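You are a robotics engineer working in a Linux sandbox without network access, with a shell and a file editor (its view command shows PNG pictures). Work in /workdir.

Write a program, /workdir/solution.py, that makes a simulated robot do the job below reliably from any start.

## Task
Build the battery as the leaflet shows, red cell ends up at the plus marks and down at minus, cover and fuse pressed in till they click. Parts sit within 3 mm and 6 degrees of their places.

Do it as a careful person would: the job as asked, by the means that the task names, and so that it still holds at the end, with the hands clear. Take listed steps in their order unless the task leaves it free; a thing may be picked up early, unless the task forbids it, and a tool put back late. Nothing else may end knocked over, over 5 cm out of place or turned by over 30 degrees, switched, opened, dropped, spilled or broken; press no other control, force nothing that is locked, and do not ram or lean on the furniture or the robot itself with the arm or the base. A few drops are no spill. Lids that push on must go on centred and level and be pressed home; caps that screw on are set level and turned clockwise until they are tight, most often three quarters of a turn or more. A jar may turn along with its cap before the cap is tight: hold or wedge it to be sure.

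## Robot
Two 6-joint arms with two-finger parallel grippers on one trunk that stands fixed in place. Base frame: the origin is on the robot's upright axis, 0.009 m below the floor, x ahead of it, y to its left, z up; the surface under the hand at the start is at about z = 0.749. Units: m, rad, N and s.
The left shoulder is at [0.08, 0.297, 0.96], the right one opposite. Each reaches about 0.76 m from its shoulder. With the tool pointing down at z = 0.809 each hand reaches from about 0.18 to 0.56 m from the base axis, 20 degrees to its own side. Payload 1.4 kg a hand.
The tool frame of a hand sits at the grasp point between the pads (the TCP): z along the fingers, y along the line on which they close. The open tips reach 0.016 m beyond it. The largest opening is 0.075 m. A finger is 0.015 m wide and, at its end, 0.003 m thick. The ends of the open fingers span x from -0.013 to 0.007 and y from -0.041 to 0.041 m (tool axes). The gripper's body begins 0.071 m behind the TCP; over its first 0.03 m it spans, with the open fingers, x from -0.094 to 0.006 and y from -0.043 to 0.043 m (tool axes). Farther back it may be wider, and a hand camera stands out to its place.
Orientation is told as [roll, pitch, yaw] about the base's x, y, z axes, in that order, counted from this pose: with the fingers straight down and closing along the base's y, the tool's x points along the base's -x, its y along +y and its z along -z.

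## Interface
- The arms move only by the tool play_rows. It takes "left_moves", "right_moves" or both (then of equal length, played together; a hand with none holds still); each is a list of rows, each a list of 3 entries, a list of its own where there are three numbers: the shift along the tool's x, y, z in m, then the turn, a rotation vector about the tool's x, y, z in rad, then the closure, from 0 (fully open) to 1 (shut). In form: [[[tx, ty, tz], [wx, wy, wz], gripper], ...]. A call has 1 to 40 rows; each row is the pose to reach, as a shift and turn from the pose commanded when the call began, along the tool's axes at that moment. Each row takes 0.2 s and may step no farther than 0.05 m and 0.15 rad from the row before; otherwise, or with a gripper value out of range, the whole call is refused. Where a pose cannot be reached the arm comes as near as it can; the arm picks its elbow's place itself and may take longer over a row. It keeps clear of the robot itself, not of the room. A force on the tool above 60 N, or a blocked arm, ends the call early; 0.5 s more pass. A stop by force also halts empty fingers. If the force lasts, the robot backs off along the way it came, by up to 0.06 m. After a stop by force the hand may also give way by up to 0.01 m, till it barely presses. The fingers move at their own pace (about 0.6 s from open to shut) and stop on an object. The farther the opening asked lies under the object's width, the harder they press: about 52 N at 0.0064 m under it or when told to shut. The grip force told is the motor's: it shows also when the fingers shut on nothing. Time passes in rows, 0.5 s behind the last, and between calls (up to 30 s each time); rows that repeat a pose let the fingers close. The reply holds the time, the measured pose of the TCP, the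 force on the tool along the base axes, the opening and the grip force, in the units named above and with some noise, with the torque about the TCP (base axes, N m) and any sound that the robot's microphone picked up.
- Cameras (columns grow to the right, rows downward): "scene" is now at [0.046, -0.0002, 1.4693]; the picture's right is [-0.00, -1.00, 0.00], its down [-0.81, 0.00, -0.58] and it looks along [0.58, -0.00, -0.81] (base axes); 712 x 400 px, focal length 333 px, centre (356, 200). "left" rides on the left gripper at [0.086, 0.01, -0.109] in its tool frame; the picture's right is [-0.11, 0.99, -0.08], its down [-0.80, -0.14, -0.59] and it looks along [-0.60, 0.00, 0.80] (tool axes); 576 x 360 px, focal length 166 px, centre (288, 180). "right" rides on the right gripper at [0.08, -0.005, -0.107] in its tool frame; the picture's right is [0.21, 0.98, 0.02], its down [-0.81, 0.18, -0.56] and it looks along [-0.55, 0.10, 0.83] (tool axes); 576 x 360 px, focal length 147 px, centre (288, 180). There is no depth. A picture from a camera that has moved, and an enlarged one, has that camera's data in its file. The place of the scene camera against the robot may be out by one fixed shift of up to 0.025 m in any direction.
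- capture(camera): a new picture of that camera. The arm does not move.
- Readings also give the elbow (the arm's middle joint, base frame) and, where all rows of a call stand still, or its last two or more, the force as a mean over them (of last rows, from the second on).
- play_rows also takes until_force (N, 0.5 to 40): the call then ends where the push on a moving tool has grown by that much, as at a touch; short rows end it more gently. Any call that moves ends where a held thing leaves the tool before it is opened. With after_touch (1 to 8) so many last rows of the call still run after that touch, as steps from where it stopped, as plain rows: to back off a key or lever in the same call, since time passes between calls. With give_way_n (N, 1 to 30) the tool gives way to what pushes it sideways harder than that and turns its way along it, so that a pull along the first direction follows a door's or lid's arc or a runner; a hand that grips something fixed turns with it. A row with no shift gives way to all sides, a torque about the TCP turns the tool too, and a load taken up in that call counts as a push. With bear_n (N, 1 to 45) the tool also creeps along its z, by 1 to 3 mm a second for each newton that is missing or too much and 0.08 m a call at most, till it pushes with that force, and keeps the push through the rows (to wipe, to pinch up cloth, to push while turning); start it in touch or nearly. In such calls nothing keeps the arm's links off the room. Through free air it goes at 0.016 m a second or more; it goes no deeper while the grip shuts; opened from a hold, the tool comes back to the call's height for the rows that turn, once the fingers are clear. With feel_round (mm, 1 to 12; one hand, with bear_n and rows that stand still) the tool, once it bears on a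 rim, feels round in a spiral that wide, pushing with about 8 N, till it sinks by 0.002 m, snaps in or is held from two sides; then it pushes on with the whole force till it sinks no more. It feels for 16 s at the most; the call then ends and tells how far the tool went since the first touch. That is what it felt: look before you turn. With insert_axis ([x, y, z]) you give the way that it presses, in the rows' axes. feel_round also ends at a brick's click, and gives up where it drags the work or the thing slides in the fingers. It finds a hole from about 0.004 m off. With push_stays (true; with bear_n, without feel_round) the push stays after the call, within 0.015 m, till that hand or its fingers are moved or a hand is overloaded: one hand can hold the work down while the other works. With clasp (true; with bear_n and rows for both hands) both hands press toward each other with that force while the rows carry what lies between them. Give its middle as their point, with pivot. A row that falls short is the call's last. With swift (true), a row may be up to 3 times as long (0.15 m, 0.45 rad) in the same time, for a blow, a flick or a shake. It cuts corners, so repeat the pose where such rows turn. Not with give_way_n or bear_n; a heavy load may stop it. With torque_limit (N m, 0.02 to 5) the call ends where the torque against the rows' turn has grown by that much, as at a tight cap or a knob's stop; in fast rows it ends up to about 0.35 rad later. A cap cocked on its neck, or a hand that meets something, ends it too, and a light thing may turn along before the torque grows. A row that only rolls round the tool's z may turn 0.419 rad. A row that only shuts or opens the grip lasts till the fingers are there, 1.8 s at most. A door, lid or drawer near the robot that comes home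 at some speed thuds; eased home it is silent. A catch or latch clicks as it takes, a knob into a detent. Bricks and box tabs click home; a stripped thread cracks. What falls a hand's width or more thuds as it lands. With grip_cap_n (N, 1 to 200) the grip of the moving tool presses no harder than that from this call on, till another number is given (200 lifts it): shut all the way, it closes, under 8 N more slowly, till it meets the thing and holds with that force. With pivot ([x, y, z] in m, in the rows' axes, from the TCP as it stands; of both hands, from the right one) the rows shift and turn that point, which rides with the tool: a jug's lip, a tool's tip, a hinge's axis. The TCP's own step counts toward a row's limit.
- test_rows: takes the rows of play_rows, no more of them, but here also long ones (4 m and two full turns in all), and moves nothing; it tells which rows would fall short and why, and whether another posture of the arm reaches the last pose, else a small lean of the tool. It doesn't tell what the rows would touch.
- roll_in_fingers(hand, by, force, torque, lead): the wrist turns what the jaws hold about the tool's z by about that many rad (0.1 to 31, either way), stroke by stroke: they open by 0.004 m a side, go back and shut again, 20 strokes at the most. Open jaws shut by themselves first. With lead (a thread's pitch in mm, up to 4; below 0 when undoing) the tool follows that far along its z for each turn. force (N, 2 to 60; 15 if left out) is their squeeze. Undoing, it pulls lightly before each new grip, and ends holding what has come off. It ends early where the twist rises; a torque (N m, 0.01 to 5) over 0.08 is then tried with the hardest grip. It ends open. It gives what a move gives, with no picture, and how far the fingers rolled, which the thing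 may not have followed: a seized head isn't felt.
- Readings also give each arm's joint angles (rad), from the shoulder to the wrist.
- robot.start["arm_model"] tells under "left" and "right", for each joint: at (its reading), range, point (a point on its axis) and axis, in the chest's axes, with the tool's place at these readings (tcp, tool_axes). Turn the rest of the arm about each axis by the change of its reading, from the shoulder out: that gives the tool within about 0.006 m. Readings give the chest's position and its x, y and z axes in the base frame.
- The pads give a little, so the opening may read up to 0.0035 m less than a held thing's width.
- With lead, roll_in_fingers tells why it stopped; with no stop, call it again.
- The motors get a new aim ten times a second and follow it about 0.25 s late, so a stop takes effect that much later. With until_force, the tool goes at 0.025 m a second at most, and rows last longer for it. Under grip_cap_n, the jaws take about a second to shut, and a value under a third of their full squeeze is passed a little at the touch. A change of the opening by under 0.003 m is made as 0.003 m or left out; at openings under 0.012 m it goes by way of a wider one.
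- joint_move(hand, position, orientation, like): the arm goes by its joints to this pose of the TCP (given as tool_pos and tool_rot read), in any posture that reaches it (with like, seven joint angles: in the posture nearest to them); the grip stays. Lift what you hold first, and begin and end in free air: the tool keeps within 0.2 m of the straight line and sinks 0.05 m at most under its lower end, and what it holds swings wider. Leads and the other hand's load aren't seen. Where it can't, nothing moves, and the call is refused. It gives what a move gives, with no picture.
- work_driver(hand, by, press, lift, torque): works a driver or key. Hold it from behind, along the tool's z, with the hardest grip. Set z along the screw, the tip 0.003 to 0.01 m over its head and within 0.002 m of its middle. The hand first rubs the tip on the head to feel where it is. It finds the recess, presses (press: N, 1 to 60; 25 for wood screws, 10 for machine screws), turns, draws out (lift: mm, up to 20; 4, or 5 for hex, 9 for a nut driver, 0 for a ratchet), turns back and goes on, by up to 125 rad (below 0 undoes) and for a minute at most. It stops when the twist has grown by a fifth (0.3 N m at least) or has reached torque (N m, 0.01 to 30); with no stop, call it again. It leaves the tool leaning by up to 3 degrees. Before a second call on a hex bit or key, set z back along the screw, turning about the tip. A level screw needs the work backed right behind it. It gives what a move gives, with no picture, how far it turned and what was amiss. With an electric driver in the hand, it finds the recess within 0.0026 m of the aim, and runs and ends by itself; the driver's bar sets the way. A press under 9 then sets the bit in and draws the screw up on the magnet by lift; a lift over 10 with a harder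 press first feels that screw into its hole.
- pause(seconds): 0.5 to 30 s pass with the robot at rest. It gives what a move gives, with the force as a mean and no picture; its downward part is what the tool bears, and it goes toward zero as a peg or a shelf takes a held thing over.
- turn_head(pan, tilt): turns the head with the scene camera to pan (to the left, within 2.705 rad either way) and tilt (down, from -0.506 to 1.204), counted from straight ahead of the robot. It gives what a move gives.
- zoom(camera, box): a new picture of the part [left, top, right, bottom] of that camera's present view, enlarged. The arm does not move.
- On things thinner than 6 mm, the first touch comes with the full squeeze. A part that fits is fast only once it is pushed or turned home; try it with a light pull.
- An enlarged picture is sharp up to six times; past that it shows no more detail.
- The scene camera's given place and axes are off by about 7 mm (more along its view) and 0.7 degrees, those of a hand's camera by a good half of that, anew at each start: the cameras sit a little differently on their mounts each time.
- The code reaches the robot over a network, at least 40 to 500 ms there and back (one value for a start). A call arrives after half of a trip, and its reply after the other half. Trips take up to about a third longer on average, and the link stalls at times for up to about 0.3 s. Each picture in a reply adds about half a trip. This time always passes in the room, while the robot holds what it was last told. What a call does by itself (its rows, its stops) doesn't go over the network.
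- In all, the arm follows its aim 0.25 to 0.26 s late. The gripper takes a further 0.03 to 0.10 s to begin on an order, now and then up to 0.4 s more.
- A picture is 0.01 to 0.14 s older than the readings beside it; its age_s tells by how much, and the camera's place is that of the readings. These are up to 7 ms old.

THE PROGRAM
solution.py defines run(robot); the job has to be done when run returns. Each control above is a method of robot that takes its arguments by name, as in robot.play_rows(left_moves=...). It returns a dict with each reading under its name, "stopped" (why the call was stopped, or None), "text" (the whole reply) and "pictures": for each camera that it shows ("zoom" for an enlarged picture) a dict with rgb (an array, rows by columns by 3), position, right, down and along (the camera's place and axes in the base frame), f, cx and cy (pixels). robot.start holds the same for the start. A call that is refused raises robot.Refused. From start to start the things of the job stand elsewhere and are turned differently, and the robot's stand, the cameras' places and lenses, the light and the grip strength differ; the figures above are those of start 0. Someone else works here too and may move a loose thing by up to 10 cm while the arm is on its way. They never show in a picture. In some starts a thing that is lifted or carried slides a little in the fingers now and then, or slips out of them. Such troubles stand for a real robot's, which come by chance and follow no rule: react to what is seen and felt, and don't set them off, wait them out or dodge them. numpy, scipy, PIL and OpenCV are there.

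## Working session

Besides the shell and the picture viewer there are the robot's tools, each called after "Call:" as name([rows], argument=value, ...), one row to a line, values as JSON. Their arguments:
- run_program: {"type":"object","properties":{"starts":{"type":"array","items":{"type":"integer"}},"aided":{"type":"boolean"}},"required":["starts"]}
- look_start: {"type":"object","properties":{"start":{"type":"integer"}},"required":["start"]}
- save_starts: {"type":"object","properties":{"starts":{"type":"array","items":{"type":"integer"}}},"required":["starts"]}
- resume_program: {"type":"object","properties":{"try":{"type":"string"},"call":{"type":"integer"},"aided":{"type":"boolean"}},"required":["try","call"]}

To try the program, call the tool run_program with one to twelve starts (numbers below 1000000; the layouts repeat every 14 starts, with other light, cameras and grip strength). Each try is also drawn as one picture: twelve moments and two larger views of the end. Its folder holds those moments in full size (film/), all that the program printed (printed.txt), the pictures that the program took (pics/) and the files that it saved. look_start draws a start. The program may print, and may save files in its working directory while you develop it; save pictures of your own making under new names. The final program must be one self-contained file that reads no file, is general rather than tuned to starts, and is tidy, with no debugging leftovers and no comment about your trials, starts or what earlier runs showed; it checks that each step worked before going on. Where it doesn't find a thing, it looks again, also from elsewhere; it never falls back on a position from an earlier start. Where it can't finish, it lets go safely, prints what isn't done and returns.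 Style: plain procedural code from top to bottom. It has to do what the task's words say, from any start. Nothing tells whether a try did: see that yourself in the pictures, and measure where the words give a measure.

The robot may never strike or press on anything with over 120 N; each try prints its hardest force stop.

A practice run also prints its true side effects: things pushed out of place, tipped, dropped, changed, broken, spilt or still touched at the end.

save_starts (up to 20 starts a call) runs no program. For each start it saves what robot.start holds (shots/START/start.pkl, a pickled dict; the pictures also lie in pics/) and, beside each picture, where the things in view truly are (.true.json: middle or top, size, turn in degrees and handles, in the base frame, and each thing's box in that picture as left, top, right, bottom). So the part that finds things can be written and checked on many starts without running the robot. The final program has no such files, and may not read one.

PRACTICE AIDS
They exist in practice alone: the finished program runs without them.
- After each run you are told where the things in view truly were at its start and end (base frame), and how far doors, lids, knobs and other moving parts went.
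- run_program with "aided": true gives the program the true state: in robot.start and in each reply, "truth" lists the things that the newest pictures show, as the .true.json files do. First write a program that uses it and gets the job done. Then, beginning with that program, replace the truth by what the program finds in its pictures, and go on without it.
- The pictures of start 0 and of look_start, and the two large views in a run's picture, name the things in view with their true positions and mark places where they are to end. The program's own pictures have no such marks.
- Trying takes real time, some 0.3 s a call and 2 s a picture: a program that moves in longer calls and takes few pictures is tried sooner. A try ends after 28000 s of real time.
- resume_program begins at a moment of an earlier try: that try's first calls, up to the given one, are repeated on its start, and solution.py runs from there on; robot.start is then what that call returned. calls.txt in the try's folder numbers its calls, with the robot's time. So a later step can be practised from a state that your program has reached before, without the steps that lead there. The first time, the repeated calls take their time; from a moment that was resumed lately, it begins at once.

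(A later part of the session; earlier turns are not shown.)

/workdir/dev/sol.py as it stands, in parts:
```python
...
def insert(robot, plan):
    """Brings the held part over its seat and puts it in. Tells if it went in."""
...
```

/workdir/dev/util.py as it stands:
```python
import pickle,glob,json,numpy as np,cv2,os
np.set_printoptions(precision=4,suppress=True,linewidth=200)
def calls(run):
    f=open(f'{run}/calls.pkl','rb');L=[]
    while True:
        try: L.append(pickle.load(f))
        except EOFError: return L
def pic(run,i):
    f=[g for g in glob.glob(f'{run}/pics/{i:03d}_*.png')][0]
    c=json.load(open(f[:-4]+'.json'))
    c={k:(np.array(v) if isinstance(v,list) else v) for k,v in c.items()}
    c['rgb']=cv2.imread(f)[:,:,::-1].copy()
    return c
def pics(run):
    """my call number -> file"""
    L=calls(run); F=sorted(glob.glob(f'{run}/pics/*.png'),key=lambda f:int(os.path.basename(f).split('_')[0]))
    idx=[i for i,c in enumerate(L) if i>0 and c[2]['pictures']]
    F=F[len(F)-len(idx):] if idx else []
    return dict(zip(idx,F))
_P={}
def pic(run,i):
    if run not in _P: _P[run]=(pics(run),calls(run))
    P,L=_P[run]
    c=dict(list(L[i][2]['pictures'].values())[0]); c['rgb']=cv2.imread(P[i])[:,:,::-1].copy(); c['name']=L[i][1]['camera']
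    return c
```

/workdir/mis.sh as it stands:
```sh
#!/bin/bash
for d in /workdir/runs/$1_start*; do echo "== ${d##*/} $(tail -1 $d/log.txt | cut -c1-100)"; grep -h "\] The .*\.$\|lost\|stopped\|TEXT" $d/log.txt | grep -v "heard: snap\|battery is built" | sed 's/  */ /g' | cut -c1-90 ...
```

Call:
run_program(starts=[238,239,240,241,242,243,244,245,246,247,248,249])

```text
start 238: the program ran to its end; ended at 1335 s after 801 calls; force stops 0; side effects: none; picture: runs/063_start238/film.png
truly, at the start (base frame, m): battery cell middle [0.454, 0.061, 0.795], turned -118.0 degrees; battery cell middle [0.459, 0.144, 0.795], turned 114.0 degrees; battery cell middle [0.44, 0.176, 0.795], turned 150.0 degrees; battery cell middle [0.445, 0.28, 0.795], turned -72.0 degrees; battery cell middle [0.497, 0.063, 0.795], turned 76.0 degrees; battery cell middle [0.485, 0.191, 0.795], turned 96.0 degrees; battery cell middle [0.496, 0.227, 0.795], turned -162.0 degrees; battery cell middle [0.558, 0.103, 0.795], turned 46.0 degrees; battery cell middle [0.53, 0.146, 0.795], turned -35.0 degrees; battery cell middle [0.579, 0.21, 0.795], turned -19.0 degrees; cell spacer middle [0.608, -0.187, 0.779], turned 86.0 degrees; contact board middle [0.688, -0.174, 0.776], turned 103.0 degrees; battery cover middle [0.673, 0.205, 0.802], turned 95.0 degrees; blade fuse middle [0.501, -0.152, 0.764], turned -149.0 degrees; blue t-shirt middle [0.507, 0.489, 0.781], its own corners (two of the hem, then the upper outer ends) [[0.43, 0.473, 0.751], [0.501, 0.492, 0.751], [0.569, 0.395, 0.75], [0.444, 0.557, 0.75]], the middle of its top edge [0.594, 0.475, 0.754], 20% lying open; battery base middle [0.593, 0.003, 0.775], turned -83.0 degrees
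truly, at the end (base frame, m): battery cell middle [0.582, 0.039, 0.8], turned -67.0 degrees; battery cell middle [0.615, -0.049, 0.8], turned 90.0 degrees; battery cell middle [0.59, -0.029, 0.8], turned 108.0 degrees; battery cell middle [0.587, -0.006, 0.8], turned -66.0 degrees; battery cell middle [0.612, -0.026, 0.8], turned 54.0 degrees; battery cell middle [0.584, 0.017, 0.8], turned 87.0 degrees; battery cell middle [0.592, -0.051, 0.8], turned 160.0 degrees; battery cell middle [0.604, 0.042, 0.8], turned -87.0 degrees; battery cell middle [0.607, 0.019, 0.8], turned -50.0 degrees; cell spacer middle [0.598, -0.004, 0.835], turned 97.0 degrees; contact board middle [0.599, -0.004, 0.842], turned -83.0 degrees; battery cover middle [0.598, -0.005, 0.821], turned 97.0 degrees; blade fuse middle [0.598, -0.004, 0.864], turned 97.0 degrees; blue t-shirt middle [0.507, 0.489, 0.781], its own corners (two of the hem, then the upper outer ends) [[0.43, 0.473, 0.751], [0.501, 0.492, 0.751], [0.569, 0.395, 0.75], [0.444, 0.557, 0.75]], the middle of its top edge [0.594, 0.475, 0.754], 20% lying open; folded blue t-shirt middle [0.615, -0.47, 0.801], turned -83.0 degrees; folded blue t-shirt middle [0.616, -0.47, 0.78], turned -82.0 degrees
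real s 1881 cpu 120

start 239: the program ran to its end; ended at 1102 s after 709 calls; force stops 0; side effects: none; picture: runs/063_start239/film.png
truly, at the start (base frame, m): battery cell middle [0.453, 0.036, 0.781], turned -130.0 degrees; battery cell middle [0.449, 0.084, 0.781], turned 88.0 degrees; battery cell middle [0.431, 0.15, 0.781], turned 85.0 degrees; battery cell middle [0.441, 0.204, 0.781], turned 71.0 degrees; battery cell middle [0.484, -0.001, 0.781], turned -34.0 degrees; battery cell middle [0.492, 0.089, 0.781], turned -61.0 degrees; battery cell middle [0.485, 0.159, 0.781], turned 67.0 degrees; battery cell middle [0.53, 0.022, 0.781], turned -160.0 degrees; battery cell middle [0.534, 0.092, 0.781], turned 65.0 degrees; battery cell middle [0.53, 0.139, 0.781], turned 161.0 degrees; cell spacer middle [0.565, -0.222, 0.766], turned -85.0 degrees; contact board middle [0.658, -0.23, 0.761], turned -59.0 degrees; battery cover middle [0.626, 0.079, 0.775], turned 94.0 degrees; blade fuse middle [0.459, -0.202, 0.752], turned -109.0 degrees; battery base middle [0.568, -0.049, 0.762], turned -85.0 degrees; battery kit board middle [0.569, -0.054, 0.761], turned -85.0 degrees
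truly, at the end (base frame, m): battery cell middle [0.56, -0.036, 0.785], turned 64.0 degrees; battery cell middle [0.564, -0.078, 0.785], turned 61.0 degrees; battery cell middle [0.566, -0.098, 0.785], turned -59.0 degrees; battery cell middle [0.581, -0.034, 0.785], turned -45.0 degrees; battery cell middle [0.587, -0.096, 0.785], turned -99.0 degrees; battery cell middle [0.562, -0.057, 0.785], turned 42.0 degrees; battery cell middle [0.583, -0.055, 0.785], turned 23.0 degrees; battery cell middle [0.558, -0.014, 0.785], turned 136.0 degrees; cell spacer middle [0.572, -0.056, 0.817], turned -85.0 degrees; contact board middle [0.573, -0.055, 0.824], turned 95.0 degrees; battery cover middle [0.573, -0.056, 0.804], turned 95.0 degrees; blade fuse middle [0.573, -0.056, 0.844], turned 94.0 degrees; blue t-shirt middle [0.495, 0.44, 0.77], its own corners (two of the hem, then the upper outer ends) [[0.419, 0.426, 0.74], [0.49, 0.442, 0.74], [0.555, 0.344, 0.74], [0.435, 0.51, 0.74]], the middle of its top edge [0.582, 0.424, 0.744], 20% lying open; folded blue t-shirt middle [0.576, -0.522, 0.79], turned -85.0 degrees; folded blue t-shirt middle [0.577, -0.522, 0.769], turned -83.0 degrees; folded blue t-shirt middle [0.581, -0.529, 0.748], turned -86.0 degrees
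real s 1571 cpu 115

start 240: the program ran to its end; ended at 1340 s after 689 calls; force stops 0; side effects: none; picture: runs/063_start240/film.png
truly, at the start (base frame, m): battery cell middle [0.461, -0.01, 0.779], turned -165.0 degrees; battery cell middle [0.444, 0.148, 0.779], turned 123.0 degrees; battery cell middle [0.451, 0.203, 0.779], turned 13.0 degrees; battery cell middle [0.478, 0.27, 0.779], turned 51.0 degrees; battery cell middle [0.482, 0.076, 0.779], turned 97.0 degrees; battery cell middle [0.505, 0.155, 0.779], turned -74.0 degrees; battery cell middle [0.506, 0.207, 0.779], turned -77.0 degrees; battery cell middle [0.524, 0.087, 0.779], turned 53.0 degrees; battery cell middle [0.538, 0.146, 0.779], turned -25.0 degrees; battery cell middle [0.552, 0.18, 0.779], turned -162.0 degrees; cell spacer middle [0.55, -0.216, 0.763], turned 89.0 degrees; contact board middle [0.644, -0.217, 0.759], turned -91.0 degrees; battery cover middle [0.682, 0.142, 0.785], turned 82.0 degrees; blade fuse middle [0.44, -0.246, 0.748], turned -80.0 degrees; battery base middle [0.573, -0.028, 0.759], turned -91.0 degrees; battery kit board middle [0.573, -0.034, 0.757], turned -91.0 degrees
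truly, at the end (base frame, m): battery cell middle [0.586, -0.011, 0.783], turned 179.0 degrees; battery cell middle [0.585, -0.08, 0.783], turned 93.0 degrees; battery cell middle [0.563, -0.057, 0.783], turned 12.0 degrees; battery cell middle [0.563, 0.012, 0.783], turned 51.0 degrees; battery cell middle [0.563, -0.034, 0.783], turned 80.0 degrees; battery cell middle [0.586, -0.034, 0.783], turned -150.0 degrees; battery cell middle [0.585, -0.057, 0.783], turned -107.0 degrees; battery cell middle [0.563, -0.011, 0.783], turned -42.0 degrees; battery cell middle [0.562, -0.079, 0.783], turned 137.0 degrees; cell spacer middle [0.574, -0.034, 0.819], turned 89.0 degrees; contact board middle [0.574, -0.034, 0.826], turned -90.0 degrees; battery cover middle [0.574, -0.034, 0.804], turned 90.0 degrees; blade fuse middle [0.574, -0.034, 0.848], turned 89.0 degrees; folded blue t-shirt middle [0.532, -0.501, 0.785], turned -91.0 degrees; folded blue t-shirt middle [0.533, -0.5, 0.763], turned -89.0 degrees; blue t-shirt middle [0.551, 0.465, 0.764], its own corners (two of the hem, then the upper outer ends) [[0.473, 0.458, 0.734], [0.545, 0.468, 0.734], [0.6, 0.363, 0.734], [0.498, 0.541, 0.734]], the middle of its top edge [0.635, 0.44, 0.738], 20% lying open
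real s 1733 cpu 121

start 241: the program ran to its end; ended at 1042 s after 699 calls; force stops 0; side effects: none; picture: runs/063_start241/film.png
truly, at the start (base frame, m): battery cell middle [0.412, -0.042, 0.789], turned -155.0 degrees; battery cell middle [0.447, 0.039, 0.789], turned -135.0 degrees; battery cell middle [0.434, 0.135, 0.789], turned -11.0 degrees; battery cell middle [0.453, 0.191, 0.789], turned 46.0 degrees; battery cell middle [0.496, -0.06, 0.789], turned -174.0 degrees; battery cell middle [0.49, 0.086, 0.789], turned -67.0 degrees; battery cell middle [0.48, 0.119, 0.789], turned -147.0 degrees; battery cell middle [0.512, -0.01, 0.789], turned -80.0 degrees; battery cell middle [0.533, 0.057, 0.789], turned -178.0 degrees; battery cell middle [0.537, 0.107, 0.789], turned -140.0 degrees; cell spacer middle [0.588, -0.264, 0.77], turned 31.0 degrees; contact board middle [0.479, -0.284, 0.77], turned 103.0 degrees; battery cover middle [0.59, 0.082, 0.783], turned 81.0 degrees; blade fuse middle [0.388, -0.263, 0.759], turned 101.0 degrees; folded blue t-shirt middle [0.462, -0.561, 0.796], turned -95.0 degrees; folded blue t-shirt middle [0.464, -0.56, 0.775], turned -94.0 degrees
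truly, at the end (base frame, m): battery cell middle [0.56, -0.08, 0.793], turned -174.0 degrees; battery cell middle [0.562, -0.059, 0.793], turned -108.0 degrees; battery cell middle [0.554, -0.145, 0.793], turned -1.0 degrees; battery cell middle [0.536, -0.1, 0.793], turned 11.0 degrees; battery cell middle [0.556, -0.124, 0.793], turned -149.0 degrees; battery cell middle [0.532, -0.144, 0.793], turned 148.0 degrees; battery cell middle [0.558, -0.102, 0.793], turned -39.0 degrees; battery cell middle [0.54, -0.056, 0.793], turned -129.0 degrees; cell spacer middle [0.547, -0.101, 0.827], turned 84.0 degrees; contact board middle [0.547, -0.101, 0.833], turned -96.0 degrees; battery cover middle [0.547, -0.101, 0.813], turned -96.0 degrees; blade fuse middle [0.547, -0.101, 0.854], turned 85.0 degrees; folded blue t-shirt middle [0.462, -0.561, 0.796], turned -95.0 degrees; folded blue t-shirt middle [0.464, -0.56, 0.775], turned -94.0 degrees; folded blue t-shirt middle [0.467, -0.568, 0.754], turned -97.0 degrees; blue t-shirt middle [0.558, 0.4, 0.776], its own corners (two of the hem, then the upper outer ends) [[0.48, 0.4, 0.746], [0.553, 0.404, 0.746], [0.6, 0.295, 0.746], [0.511, 0.48, 0.746]], the middle of its top edge [0.641, 0.369, 0.75], 20% lying open
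real s 1421 cpu 117

start 242: the program ran to its end; ended at 1220 s after 754 calls; force stops 1, the hardest at 60 N; side effects: none; picture: runs/063_start242/film.png
truly, at the start (base frame, m): battery cell middle [0.441, 0.034, 0.783], turned -91.0 degrees; battery cell middle [0.442, 0.149, 0.783], turned 138.0 degrees; battery cell middle [0.426, 0.224, 0.783], turned -42.0 degrees; battery cell middle [0.456, 0.266, 0.783], turned 61.0 degrees; battery cell middle [0.488, 0.039, 0.783], turned 176.0 degrees; battery cell middle [0.487, 0.177, 0.783], turned 145.0 degrees; battery cell middle [0.466, 0.214, 0.783], turned -11.0 degrees; battery cell middle [0.537, 0.102, 0.783], turned 132.0 degrees; battery cell middle [0.535, 0.154, 0.783], turned -78.0 degrees; battery cell middle [0.532, 0.205, 0.783], turned 164.0 degrees; cell spacer middle [0.538, -0.198, 0.767], turned 84.0 degrees; contact board middle [0.623, -0.186, 0.764], turned 102.0 degrees; battery cover middle [0.648, 0.176, 0.777], turned 11.0 degrees; blade fuse middle [0.414, -0.184, 0.747], turned -85.0 degrees; battery base middle [0.564, 0.0, 0.763], turned -87.0 degrees; battery kit board middle [0.564, -0.005, 0.762], turned -87.0 degrees
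truly, at the end (base frame, m): battery cell middle [0.555, 0.037, 0.787], turned -73.0 degrees; battery cell middle [0.578, 0.038, 0.787], turned 170.0 degrees; battery cell middle [0.558, -0.031, 0.787], turned -38.0 degrees; battery cell middle [0.557, -0.008, 0.787], turned 35.0 degrees; battery cell middle [0.581, -0.03, 0.787], turned 177.0 degrees; battery cell middle [0.556, 0.014, 0.787], turned 134.0 degrees; battery cell middle [0.559, -0.054, 0.787], turned -24.0 degrees; battery cell middle [0.582, -0.053, 0.787], turned -121.0 degrees; battery cell middle [0.579, 0.015, 0.787], turned 133.0 degrees; cell spacer middle [0.568, -0.008, 0.823], turned 92.0 degrees; contact board middle [0.568, -0.008, 0.83], turned -88.0 degrees; battery cover middle [0.569, -0.008, 0.808], turned -88.0 degrees; blade fuse middle [0.569, -0.007, 0.851], turned 93.0 degrees; blue t-shirt middle [0.515, 0.491, 0.769], its own corners (two of the hem, then the upper outer ends) [[0.438, 0.481, 0.739], [0.509, 0.494, 0.739], [0.57, 0.392, 0.739], [0.458, 0.564, 0.739]], the middle of its top edge [0.601, 0.471, 0.743], 20% lying open; folded blue t-shirt middle [0.549, -0.474, 0.789], turned -87.0 degrees; folded blue t-shirt middle [0.55, -0.473, 0.768], turned -86.0 degrees
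real s 1674 cpu 122

start 243: the program ran to its end; ended at 983 s after 639 calls; force stops 0; side effects: none; picture: runs/063_start243/film.png
truly, at the start (base frame, m): battery cell middle [0.429, 0.009, 0.78], turned 83.0 degrees; battery cell middle [0.44, 0.082, 0.78], turned -64.0 degrees; battery cell middle [0.436, 0.133, 0.78], turned -143.0 degrees; battery cell middle [0.413, 0.173, 0.78], turned -73.0 degrees; battery cell middle [0.488, 0.059, 0.78], turned 146.0 degrees; battery cell middle [0.484, 0.111, 0.78], turned -34.0 degrees; battery cell middle [0.48, 0.162, 0.78], turned 14.0 degrees; battery cell middle [0.536, 0.037, 0.78], turned -11.0 degrees; battery cell middle [0.527, 0.117, 0.78], turned 50.0 degrees; battery cell middle [0.588, 0.095, 0.78], turned -177.0 degrees; cell spacer middle [0.559, -0.251, 0.764], turned -86.0 degrees; contact board middle [0.663, -0.247, 0.76], turned 127.0 degrees; battery cover middle [0.646, 0.14, 0.786], turned -72.0 degrees; blade fuse middle [0.45, -0.309, 0.749], turned -17.0 degrees; battery base middle [0.566, -0.064, 0.76], turned -86.0 degrees; blue t-shirt middle [0.503, 0.425, 0.765], its own corners (two of the hem, then the upper outer ends) [[0.426, 0.413, 0.735], [0.497, 0.428, 0.735], [0.561, 0.328, 0.735], [0.444, 0.497, 0.735]], the middle of its top edge [0.589, 0.407, 0.739], 20% lying open
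truly, at the end (base frame, m): battery cell middle [0.583, -0.05, 0.784], turned 57.0 degrees; battery cell middle [0.585, -0.073, 0.784], turned -31.0 degrees; battery cell middle [0.564, -0.096, 0.784], turned -170.0 degrees; battery cell middle [0.565, -0.119, 0.784], turned -146.0 degrees; battery cell middle [0.586, -0.095, 0.784], turned 88.0 degrees; battery cell middle [0.562, -0.074, 0.784], turned 2.0 degrees; battery cell middle [0.582, -0.027, 0.784], turned 37.0 degrees; cell spacer middle [0.574, -0.073, 0.819], turned -86.0 degrees; contact board middle [0.573, -0.073, 0.826], turned -86.0 degrees; battery cover middle [0.574, -0.073, 0.805], turned -86.0 degrees; blade fuse middle [0.574, -0.073, 0.847], turned 94.0 degrees; blue t-shirt middle [0.503, 0.425, 0.765], its own corners (two of the hem, then the upper outer ends) [[0.426, 0.413, 0.735], [0.497, 0.428, 0.735], [0.561, 0.328, 0.735], [0.444, 0.497, 0.735]], the middle of its top edge [0.589, 0.407, 0.739], 20% lying open; folded blue t-shirt middle [0.564, -0.538, 0.786], turned -86.0 degrees; folded blue t-shirt middle [0.565, -0.537, 0.765], turned -85.0 degrees; folded blue t-shirt middle [0.57, -0.545, 0.744], turned -87.0 degrees
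real s 1363 cpu 107

start 244: the program ran to its end; ended at 1232 s after 674 calls; force stops 0; side effects: none; picture: runs/063_start244/film.png
truly, at the start (base frame, m): battery cell middle [0.398, 0.033, 0.785], turned -56.0 degrees; battery cell middle [0.412, 0.123, 0.785], turned -4.0 degrees; battery cell middle [0.391, 0.159, 0.785], turned 98.0 degrees; battery cell middle [0.394, 0.247, 0.785], turned 154.0 degrees; battery cell middle [0.45, 0.047, 0.785], turned 83.0 degrees; battery cell middle [0.458, 0.15, 0.785], turned -13.0 degrees; battery cell middle [0.456, 0.202, 0.785], turned 122.0 degrees; battery cell middle [0.506, 0.074, 0.785], turned -57.0 degrees; battery cell middle [0.505, 0.126, 0.785], turned 51.0 degrees; battery cell middle [0.535, 0.158, 0.785], turned 97.0 degrees; cell spacer middle [0.608, -0.229, 0.769], turned -95.0 degrees; contact board middle [0.505, -0.227, 0.763], turned 134.0 degrees; battery cover middle [0.593, 0.184, 0.779], turned -62.0 degrees; blade fuse middle [0.412, -0.276, 0.755], turned 77.0 degrees; folded blue t-shirt middle [0.51, -0.502, 0.791], turned -88.0 degrees; folded blue t-shirt middle [0.512, -0.501, 0.77], turned -87.0 degrees
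truly, at the end (base frame, m): battery cell middle [0.552, -0.013, 0.789], turned -86.0 degrees; battery cell middle [0.531, -0.059, 0.789], turned -33.0 degrees; battery cell middle [0.553, -0.081, 0.789], turned 114.0 degrees; battery cell middle [0.531, -0.081, 0.789], turned 35.0 degrees; battery cell middle [0.553, -0.058, 0.789], turned 35.0 degrees; battery cell middle [0.553, -0.035, 0.789], turned -73.0 degrees; battery cell middle [0.528, 0.009, 0.789], turned 139.0 degrees; battery cell middle [0.551, 0.01, 0.789], turned -11.0 degrees; battery cell middle [0.529, -0.013, 0.789], turned 36.0 degrees; battery cell middle [0.53, -0.036, 0.789], turned 68.0 degrees; cell spacer middle [0.541, -0.036, 0.825], turned -89.0 degrees; contact board middle [0.541, -0.036, 0.832], turned -89.0 degrees; battery cover middle [0.541, -0.036, 0.81], turned -89.0 degrees; blade fuse middle [0.541, -0.035, 0.853], turned 91.0 degrees; blue t-shirt middle [0.49, 0.463, 0.771], its own corners (two of the hem, then the upper outer ends) [[0.412, 0.454, 0.741], [0.484, 0.466, 0.741], [0.544, 0.364, 0.741], [0.434, 0.537, 0.741]], the middle of its top edge [0.575, 0.442, 0.745], 20% lying open; folded blue t-shirt middle [0.51, -0.502, 0.791], turned -88.0 degrees
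real s 1605 cpu 110

start 245: the program ran to its end; ended at 1461 s after 731 calls; force stops 0; side effects: none; picture: runs/063_start245/film.png
truly, at the start (base frame, m): battery cell middle [0.416, 0.003, 0.788], turned 130.0 degrees; battery cell middle [0.429, 0.034, 0.788], turned -40.0 degrees; battery cell middle [0.394, 0.086, 0.788], turned -22.0 degrees; battery cell middle [0.391, 0.237, 0.776], turned -126.0 degrees; battery cell middle [0.461, 0.032, 0.788], turned -7.0 degrees; battery cell middle [0.436, 0.077, 0.788], turned -127.0 degrees; battery cell middle [0.468, 0.113, 0.788], turned 148.0 degrees; battery cell middle [0.487, 0.002, 0.788], turned -38.0 degrees; battery cell middle [0.506, 0.06, 0.788], turned -137.0 degrees; battery cell middle [0.503, 0.112, 0.788], turned -141.0 degrees; cell spacer middle [0.5, -0.279, 0.768], turned -179.0 degrees; contact board middle [0.61, -0.294, 0.766], turned 102.0 degrees; battery cover middle [0.586, 0.107, 0.782], turned -68.0 degrees; blade fuse middle [0.444, -0.224, 0.757], turned 100.0 degrees; blue t-shirt middle [0.482, 0.397, 0.774], its own corners (two of the hem, then the upper outer ends) [[0.405, 0.386, 0.744], [0.476, 0.4, 0.744], [0.538, 0.299, 0.743], [0.424, 0.47, 0.743]], the middle of its top edge [0.568, 0.378, 0.747], 20% lying open; battery base middle [0.537, -0.093, 0.768], turned -87.0 degrees
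truly, at the end (base frame, m): battery cell middle [0.556, -0.078, 0.792], turned 104.0 degrees; battery cell middle [0.534, -0.08, 0.792], turned -66.0 degrees; battery cell middle [0.536, -0.125, 0.792], turned -50.0 degrees; battery cell middle [0.532, -0.057, 0.792], turned -152.0 degrees; battery cell middle [0.537, -0.147, 0.792], turned -4.0 degrees; battery cell middle [0.555, -0.056, 0.792], turned -77.0 degrees; battery cell middle [0.557, -0.101, 0.792], turned -79.0 degrees; cell spacer middle [0.546, -0.102, 0.828], turned -87.0 degrees; contact board middle [0.546, -0.102, 0.834], turned -87.0 degrees; battery cover middle [0.546, -0.102, 0.813], turned 93.0 degrees; blade fuse middle [0.546, -0.101, 0.856], turned 92.0 degrees; blue t-shirt middle [0.482, 0.397, 0.774], its own corners (two of the hem, then the upper outer ends) [[0.405, 0.386, 0.744], [0.476, 0.4, 0.744], [0.538, 0.299, 0.743], [0.424, 0.47, 0.743]], the middle of its top edge [0.568, 0.378, 0.747], 20% lying open; folded blue t-shirt middle [0.528, -0.567, 0.794], turned -87.0 degrees; folded blue t-shirt middle [0.529, -0.566, 0.773], turned -86.0 degrees; folded blue t-shirt middle [0.533, -0.574, 0.752], turned -88.0 degrees
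real s 1909 cpu 116

start 246: the program ran to its end; ended at 1204 s after 703 calls; force stops 0; side effects: none; picture: runs/063_start246/film.png
truly, at the start (base frame, m): battery cell middle [0.38, -0.011, 0.781], turned -148.0 degrees; battery cell middle [0.403, 0.114, 0.781], turned 99.0 degrees; battery cell middle [0.404, 0.191, 0.781], turned 1.0 degrees; battery cell middle [0.41, 0.253, 0.781], turned -31.0 degrees; battery cell middle [0.465, -0.003, 0.781], turned 34.0 degrees; battery cell middle [0.446, 0.163, 0.781], turned 95.0 degrees; battery cell middle [0.45, 0.217, 0.781], turned -68.0 degrees; battery cell middle [0.495, 0.061, 0.781], turned -156.0 degrees; battery cell middle [0.496, 0.113, 0.781], turned 176.0 degrees; battery cell middle [0.486, 0.185, 0.781], turned 111.0 degrees; cell spacer middle [0.508, -0.229, 0.765], turned 90.0 degrees; contact board middle [0.597, -0.232, 0.761], turned 85.0 degrees; battery cover middle [0.599, 0.188, 0.775], turned 177.0 degrees; blade fuse middle [0.383, -0.293, 0.75], turned -67.0 degrees; folded blue t-shirt middle [0.475, -0.514, 0.787], turned -91.0 degrees; folded blue t-shirt middle [0.476, -0.514, 0.766], turned -89.0 degrees
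truly, at the end (base frame, m): battery cell middle [0.535, -0.027, 0.785], turned -165.0 degrees; battery cell middle [0.536, -0.005, 0.785], turned 127.0 degrees; battery cell middle [0.512, -0.072, 0.785], turned 1.0 degrees; battery cell middle [0.512, -0.095, 0.785], turned -43.0 degrees; battery cell middle [0.535, -0.073, 0.785], turned -12.0 degrees; battery cell middle [0.513, -0.027, 0.785], turned 79.0 degrees; battery cell middle [0.513, -0.004, 0.785], turned -70.0 degrees; battery cell middle [0.535, -0.095, 0.785], turned -112.0 degrees; battery cell middle [0.512, -0.05, 0.785], turned 96.0 degrees; cell spacer middle [0.524, -0.05, 0.82], turned 89.0 degrees; contact board middle [0.523, -0.05, 0.827], turned 89.0 degrees; battery cover middle [0.524, -0.05, 0.806], turned 90.0 degrees; blade fuse middle [0.524, -0.049, 0.849], turned 88.0 degrees; folded blue t-shirt middle [0.475, -0.514, 0.787], turned -91.0 degrees; folded blue t-shirt middle [0.476, -0.514, 0.766], turned -89.0 degrees; blue t-shirt middle [0.495, 0.451, 0.766], its own corners (two of the hem, then the upper outer ends) [[0.417, 0.445, 0.736], [0.49, 0.454, 0.736], [0.545, 0.349, 0.736], [0.442, 0.527, 0.736]], the middle of its top edge [0.58, 0.426, 0.74], 20% lying open
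real s 1560 cpu 107

start 247: the program ran to its end; ended at 1285 s after 671 calls; force stops 0; side effects: none; picture: runs/063_start247/film.png
truly, at the start (base frame, m): battery cell middle [0.428, -0.014, 0.791], turned 145.0 degrees; battery cell middle [0.429, 0.058, 0.791], turned -161.0 degrees; battery cell middle [0.445, 0.157, 0.791], turned -125.0 degrees; battery cell middle [0.432, 0.189, 0.791], turned 80.0 degrees; battery cell middle [0.485, 0.048, 0.791], turned 112.0 degrees; battery cell middle [0.468, 0.096, 0.791], turned -22.0 degrees; battery cell middle [0.486, 0.171, 0.791], turned -93.0 degrees; battery cell middle [0.505, 0.01, 0.791], turned 50.0 degrees; battery cell middle [0.534, 0.068, 0.791], turned 111.0 degrees; battery cell middle [0.547, 0.097, 0.791], turned -2.0 degrees; cell spacer middle [0.497, -0.271, 0.775], turned 83.0 degrees; contact board middle [0.599, -0.293, 0.771], turned 129.0 degrees; battery cover middle [0.643, 0.032, 0.785], turned 101.0 degrees; blade fuse middle [0.398, -0.336, 0.76], turned 143.0 degrees; battery base middle [0.539, -0.088, 0.771], turned -97.0 degrees; battery kit board middle [0.538, -0.093, 0.769], turned -97.0 degrees
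truly, at the end (base frame, m): battery cell middle [0.555, -0.075, 0.795], turned 122.0 degrees; battery cell middle [0.557, -0.052, 0.795], turned -136.0 degrees; battery cell middle [0.532, -0.072, 0.795], turned -144.0 degrees; battery cell middle [0.525, -0.14, 0.795], turned 91.0 degrees; battery cell middle [0.55, -0.12, 0.795], turned 105.0 degrees; battery cell middle [0.547, -0.143, 0.795], turned 3.0 degrees; battery cell middle [0.535, -0.05, 0.795], turned -99.0 degrees; battery cell middle [0.552, -0.097, 0.795], turned 90.0 degrees; battery cell middle [0.527, -0.117, 0.795], turned 106.0 degrees; battery cell middle [0.53, -0.095, 0.795], turned -7.0 degrees; cell spacer middle [0.541, -0.096, 0.83], turned 84.0 degrees; contact board middle [0.541, -0.096, 0.837], turned -97.0 degrees; battery cover middle [0.541, -0.096, 0.816], turned 84.0 degrees; blade fuse middle [0.541, -0.096, 0.859], turned 83.0 degrees; folded blue t-shirt middle [0.449, -0.554, 0.797], turned -96.0 degrees; folded blue t-shirt middle [0.45, -0.553, 0.776], turned -95.0 degrees
real s 1648 cpu 123

start 248: the program ran to its end; ended at 986 s after 651 calls; force stops 0; side effects: none; picture: runs/063_start248/film.png
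truly, at the start (base frame, m): battery cell middle [0.383, 0.028, 0.791], turned 6.0 degrees; battery cell middle [0.401, 0.058, 0.791], turned -117.0 degrees; battery cell middle [0.393, 0.136, 0.791], turned -128.0 degrees; battery cell middle [0.414, 0.25, 0.778], turned -144.0 degrees; battery cell middle [0.46, 0.002, 0.791], turned -16.0 degrees; battery cell middle [0.447, 0.085, 0.791], turned -168.0 degrees; battery cell middle [0.446, 0.137, 0.791], turned 66.0 degrees; battery cell middle [0.495, 0.009, 0.791], turned -114.0 degrees; battery cell middle [0.494, 0.06, 0.791], turned 118.0 degrees; battery cell middle [0.538, 0.131, 0.791], turned -10.0 degrees; cell spacer middle [0.486, -0.303, 0.773], turned 76.0 degrees; contact board middle [0.596, -0.278, 0.771], turned -89.0 degrees; battery cover middle [0.606, 0.085, 0.797], turned 106.0 degrees; blade fuse middle [0.422, -0.229, 0.76], turned 70.0 degrees; blue t-shirt middle [0.483, 0.398, 0.776], its own corners (two of the hem, then the upper outer ends) [[0.405, 0.39, 0.746], [0.477, 0.401, 0.746], [0.536, 0.298, 0.746], [0.428, 0.473, 0.746]], the middle of its top edge [0.568, 0.376, 0.75], 20% lying open; battery base middle [0.52, -0.094, 0.771], turned -89.0 degrees
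truly, at the end (base frame, m): battery cell middle [0.536, -0.082, 0.795], turned -25.0 degrees; battery cell middle [0.536, -0.059, 0.795], turned -75.0 degrees; battery cell middle [0.514, -0.128, 0.795], turned -171.0 degrees; battery cell middle [0.514, -0.105, 0.795], turned -127.0 degrees; battery cell middle [0.513, -0.06, 0.795], turned -2.0 degrees; battery cell middle [0.537, -0.105, 0.795], turned -139.0 degrees; battery cell middle [0.537, -0.127, 0.795], turned 7.0 degrees; battery cell middle [0.514, -0.083, 0.795], turned -126.0 degrees; battery cell middle [0.537, -0.15, 0.795], turned 149.0 degrees; battery cell middle [0.514, -0.15, 0.795], turned -11.0 degrees; cell spacer middle [0.525, -0.105, 0.83], turned 91.0 degrees; contact board middle [0.525, -0.105, 0.837], turned -89.0 degrees; battery cover middle [0.525, -0.105, 0.816], turned 91.0 degrees; blade fuse middle [0.525, -0.105, 0.858], turned 91.0 degrees; blue t-shirt middle [0.483, 0.398, 0.776], its own corners (two of the hem, then the upper outer ends) [[0.405, 0.39, 0.746], [0.477, 0.401, 0.746], [0.536, 0.298, 0.746], [0.428, 0.473, 0.746]], the middle of its top edge [0.568, 0.376, 0.75], 20% lying open; folded blue t-shirt middle [0.493, -0.567, 0.797], turned -89.0 degrees
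real s 1382 cpu 106

start 249: the program ran to its end; ended at 1245 s after 724 calls; force stops 0; side effects: none; picture: runs/063_start249/film.png
truly, at the start (base frame, m): battery cell middle [0.438, -0.004, 0.791], turned -62.0 degrees; battery cell middle [0.437, 0.047, 0.791], turned -130.0 degrees; battery cell middle [0.437, 0.099, 0.791], turned -163.0 degrees; battery cell middle [0.436, 0.15, 0.791], turned -166.0 degrees; battery cell middle [0.467, -0.114, 0.791], turned -79.0 degrees; battery cell middle [0.483, 0.074, 0.791], turned 164.0 degrees; battery cell middle [0.483, 0.125, 0.791], turned 6.0 degrees; battery cell middle [0.531, -0.003, 0.791], turned -60.0 degrees; battery cell middle [0.53, 0.049, 0.791], turned -143.0 degrees; battery cell middle [0.552, 0.093, 0.791], turned 118.0 degrees; cell spacer middle [0.513, -0.294, 0.775], turned -85.0 degrees; contact board middle [0.606, -0.295, 0.771], turned 103.0 degrees; battery cover middle [0.622, 0.088, 0.785], turned -87.0 degrees; blade fuse middle [0.427, -0.195, 0.76], turned -59.0 degrees; battery base middle [0.555, -0.106, 0.771], turned -89.0 degrees; battery kit board middle [0.555, -0.111, 0.77], turned -89.0 degrees
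truly, at the end (base frame, m): battery cell middle [0.561, -0.109, 0.795], turned -100.0 degrees; battery cell middle [0.561, -0.155, 0.795], turned -135.0 degrees; battery cell middle [0.539, -0.155, 0.795], turned 149.0 degrees; battery cell middle [0.56, -0.087, 0.795], turned -78.0 degrees; battery cell middle [0.538, -0.087, 0.795], turned 148.0 degrees; battery cell middle [0.538, -0.11, 0.795], turned -25.0 degrees; battery cell middle [0.538, -0.133, 0.795], turned -173.0 degrees; battery cell middle [0.537, -0.064, 0.795], turned 104.0 degrees; cell spacer middle [0.549, -0.11, 0.831], turned 91.0 degrees; contact board middle [0.549, -0.109, 0.837], turned -89.0 degrees; battery cover middle [0.549, -0.11, 0.816], turned -89.0 degrees; blade fuse middle [0.549, -0.109, 0.859], turned 90.0 degrees; blue t-shirt middle [0.521, 0.387, 0.777], its own corners (two of the hem, then the upper outer ends) [[0.443, 0.378, 0.747], [0.515, 0.39, 0.747], [0.573, 0.286, 0.746], [0.466, 0.461, 0.746]], the middle of its top edge [0.606, 0.364, 0.751], 20% lying open; folded blue t-shirt middle [0.525, -0.579, 0.797], turned -89.0 degrees; folded blue t-shirt middle [0.527, -0.578, 0.776], turned -88.0 degrees; folded blue t-shirt middle [0.53, -0.586, 0.755], turned -91.0 degrees
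real s 1665 cpu 116
```

```bash
cd /workdir && ./mis.sh 063
```

```text
== 063_start238 [801] The battery is built.
[157] The cell did not go in. [555] The cover did not go in. [696] The fuse is not in its seat. [702] The fuse is not in its seat. 

== 063_start239 [709] The battery is built.
[123] The cell did not go in. 

== 063_start240 [689] The battery is built.
[490] The contact board did not go in. 

== 063_start241 [699] The battery is built.

== 063_start242 [754] The battery is built.
[722] A move was stopped: stopped in row 3 (left hand): the force on the tool passed its l 

== 063_start243 [639] The battery is built.

== 063_start244 [674] The battery is built.

== 063_start245 [731] The battery is built.
[282] The cell did not go in. [315] The cell did not go in. 

== 063_start246 [703] The battery is built.

== 063_start247 [671] The battery is built.
[521] The cover is not where it was. 

== 063_start248 [651] The battery is built.
[122] The cell did not go in. 

== 063_start249 [724] The battery is built.
[496] TEXT heard: thud [496] TEXT stopped in row 8 (right hand): the held thing left the tool; the commanded pose [496] A move was stopped: stopped in row 8 (right hand): the held thing left the tool; the [505] lost cover [ -89. -111. 35.] 
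```

View /workdir/runs/063_start242/film.png

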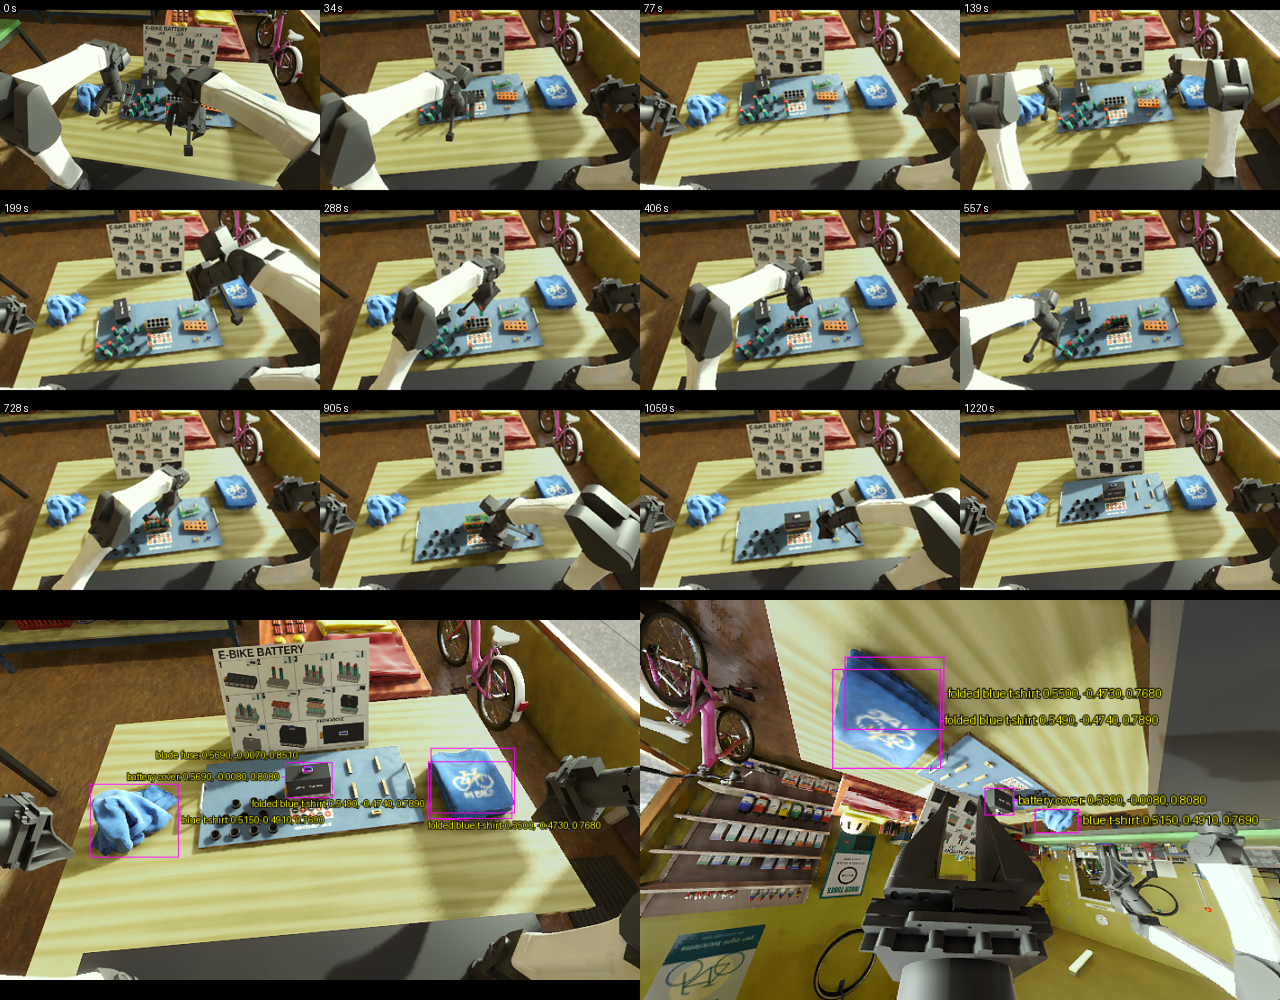

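```bash
cd /workdir && for r in 238 239 240 241 243 246; do echo $r $(grep "SEATED \(contact\|fuse\|spacer\)" runs/063_start$r/log.txt | sed 's/  */ /g' | cut -c1-24 | tr '\n' ' '); done; python3 - <<'E'
import sys,re; sys.path.insert(0,'/workdir/dev')
from util import *
rows=[]
for r in (238,239,241,243):
    run=f'/workdir/runs/063_start{r}'; L=open(run+'/log.txt').read()
    ims=[]
    for k in ('spacer','contact board','cover'):
        n=int(re.findall(r'\[(\d+)\] SEATED '+k,L)[-1]); ims.append(pic(run,n-2)['rgb'][:360,:576,::-1])
    rows.append(np.hstack([cv2.resize(i,(480,300)) for i in ims]))
cv2.imwrite('/workdir/b.png',np.vstack(rows))
E
```

```text
238 [485] SEATED spacer [0.2 [491] SEATED spacer [0.2 [521] SEATED contact boa [527] SEATED contact boa [675] SEATED fuse [-0.6 [696] SEATED fuse [0.3 1 [702] SEATED fuse [0.2 1 [750] SEATED fuse [-1.1 [776] SEATED fuse [-0.4
239 [476] SEATED spacer [-0. [482] SEATED spacer [-0. [510] SEATED contact boa [516] SEATED contact boa [538] SEATED contact boa [666] SEATED fuse [-0.2 [686] SEATED fuse [-0.3
240 [460] SEATED spacer [-0. [466] SEATED spacer [-0. [523] SEATED contact boa [529] SEATED contact boa [648] SEATED fuse [-0.1 [666] SEATED fuse [-0.6
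241 [446] SEATED spacer [-0. [452] SEATED spacer [-0. [481] SEATED contact boa [487] SEATED contact boa [511] SEATED contact boa [537] SEATED contact boa [657] SEATED fuse [-0.3 [677] SEATED fuse [-0.5
243 [454] SEATED spacer [-0. [460] SEATED spacer [-0. [488] SEATED contact boa [494] SEATED contact boa [595] SEATED fuse [-0.5 [616] SEATED fuse [-0.4
246 [461] SEATED spacer [-0. [467] SEATED spacer [-0. [494] SEATED contact boa [500] SEATED contact boa [525] SEATED contact boa [658] SEATED fuse [-0.6 [682] SEATED fuse [-0.4
```

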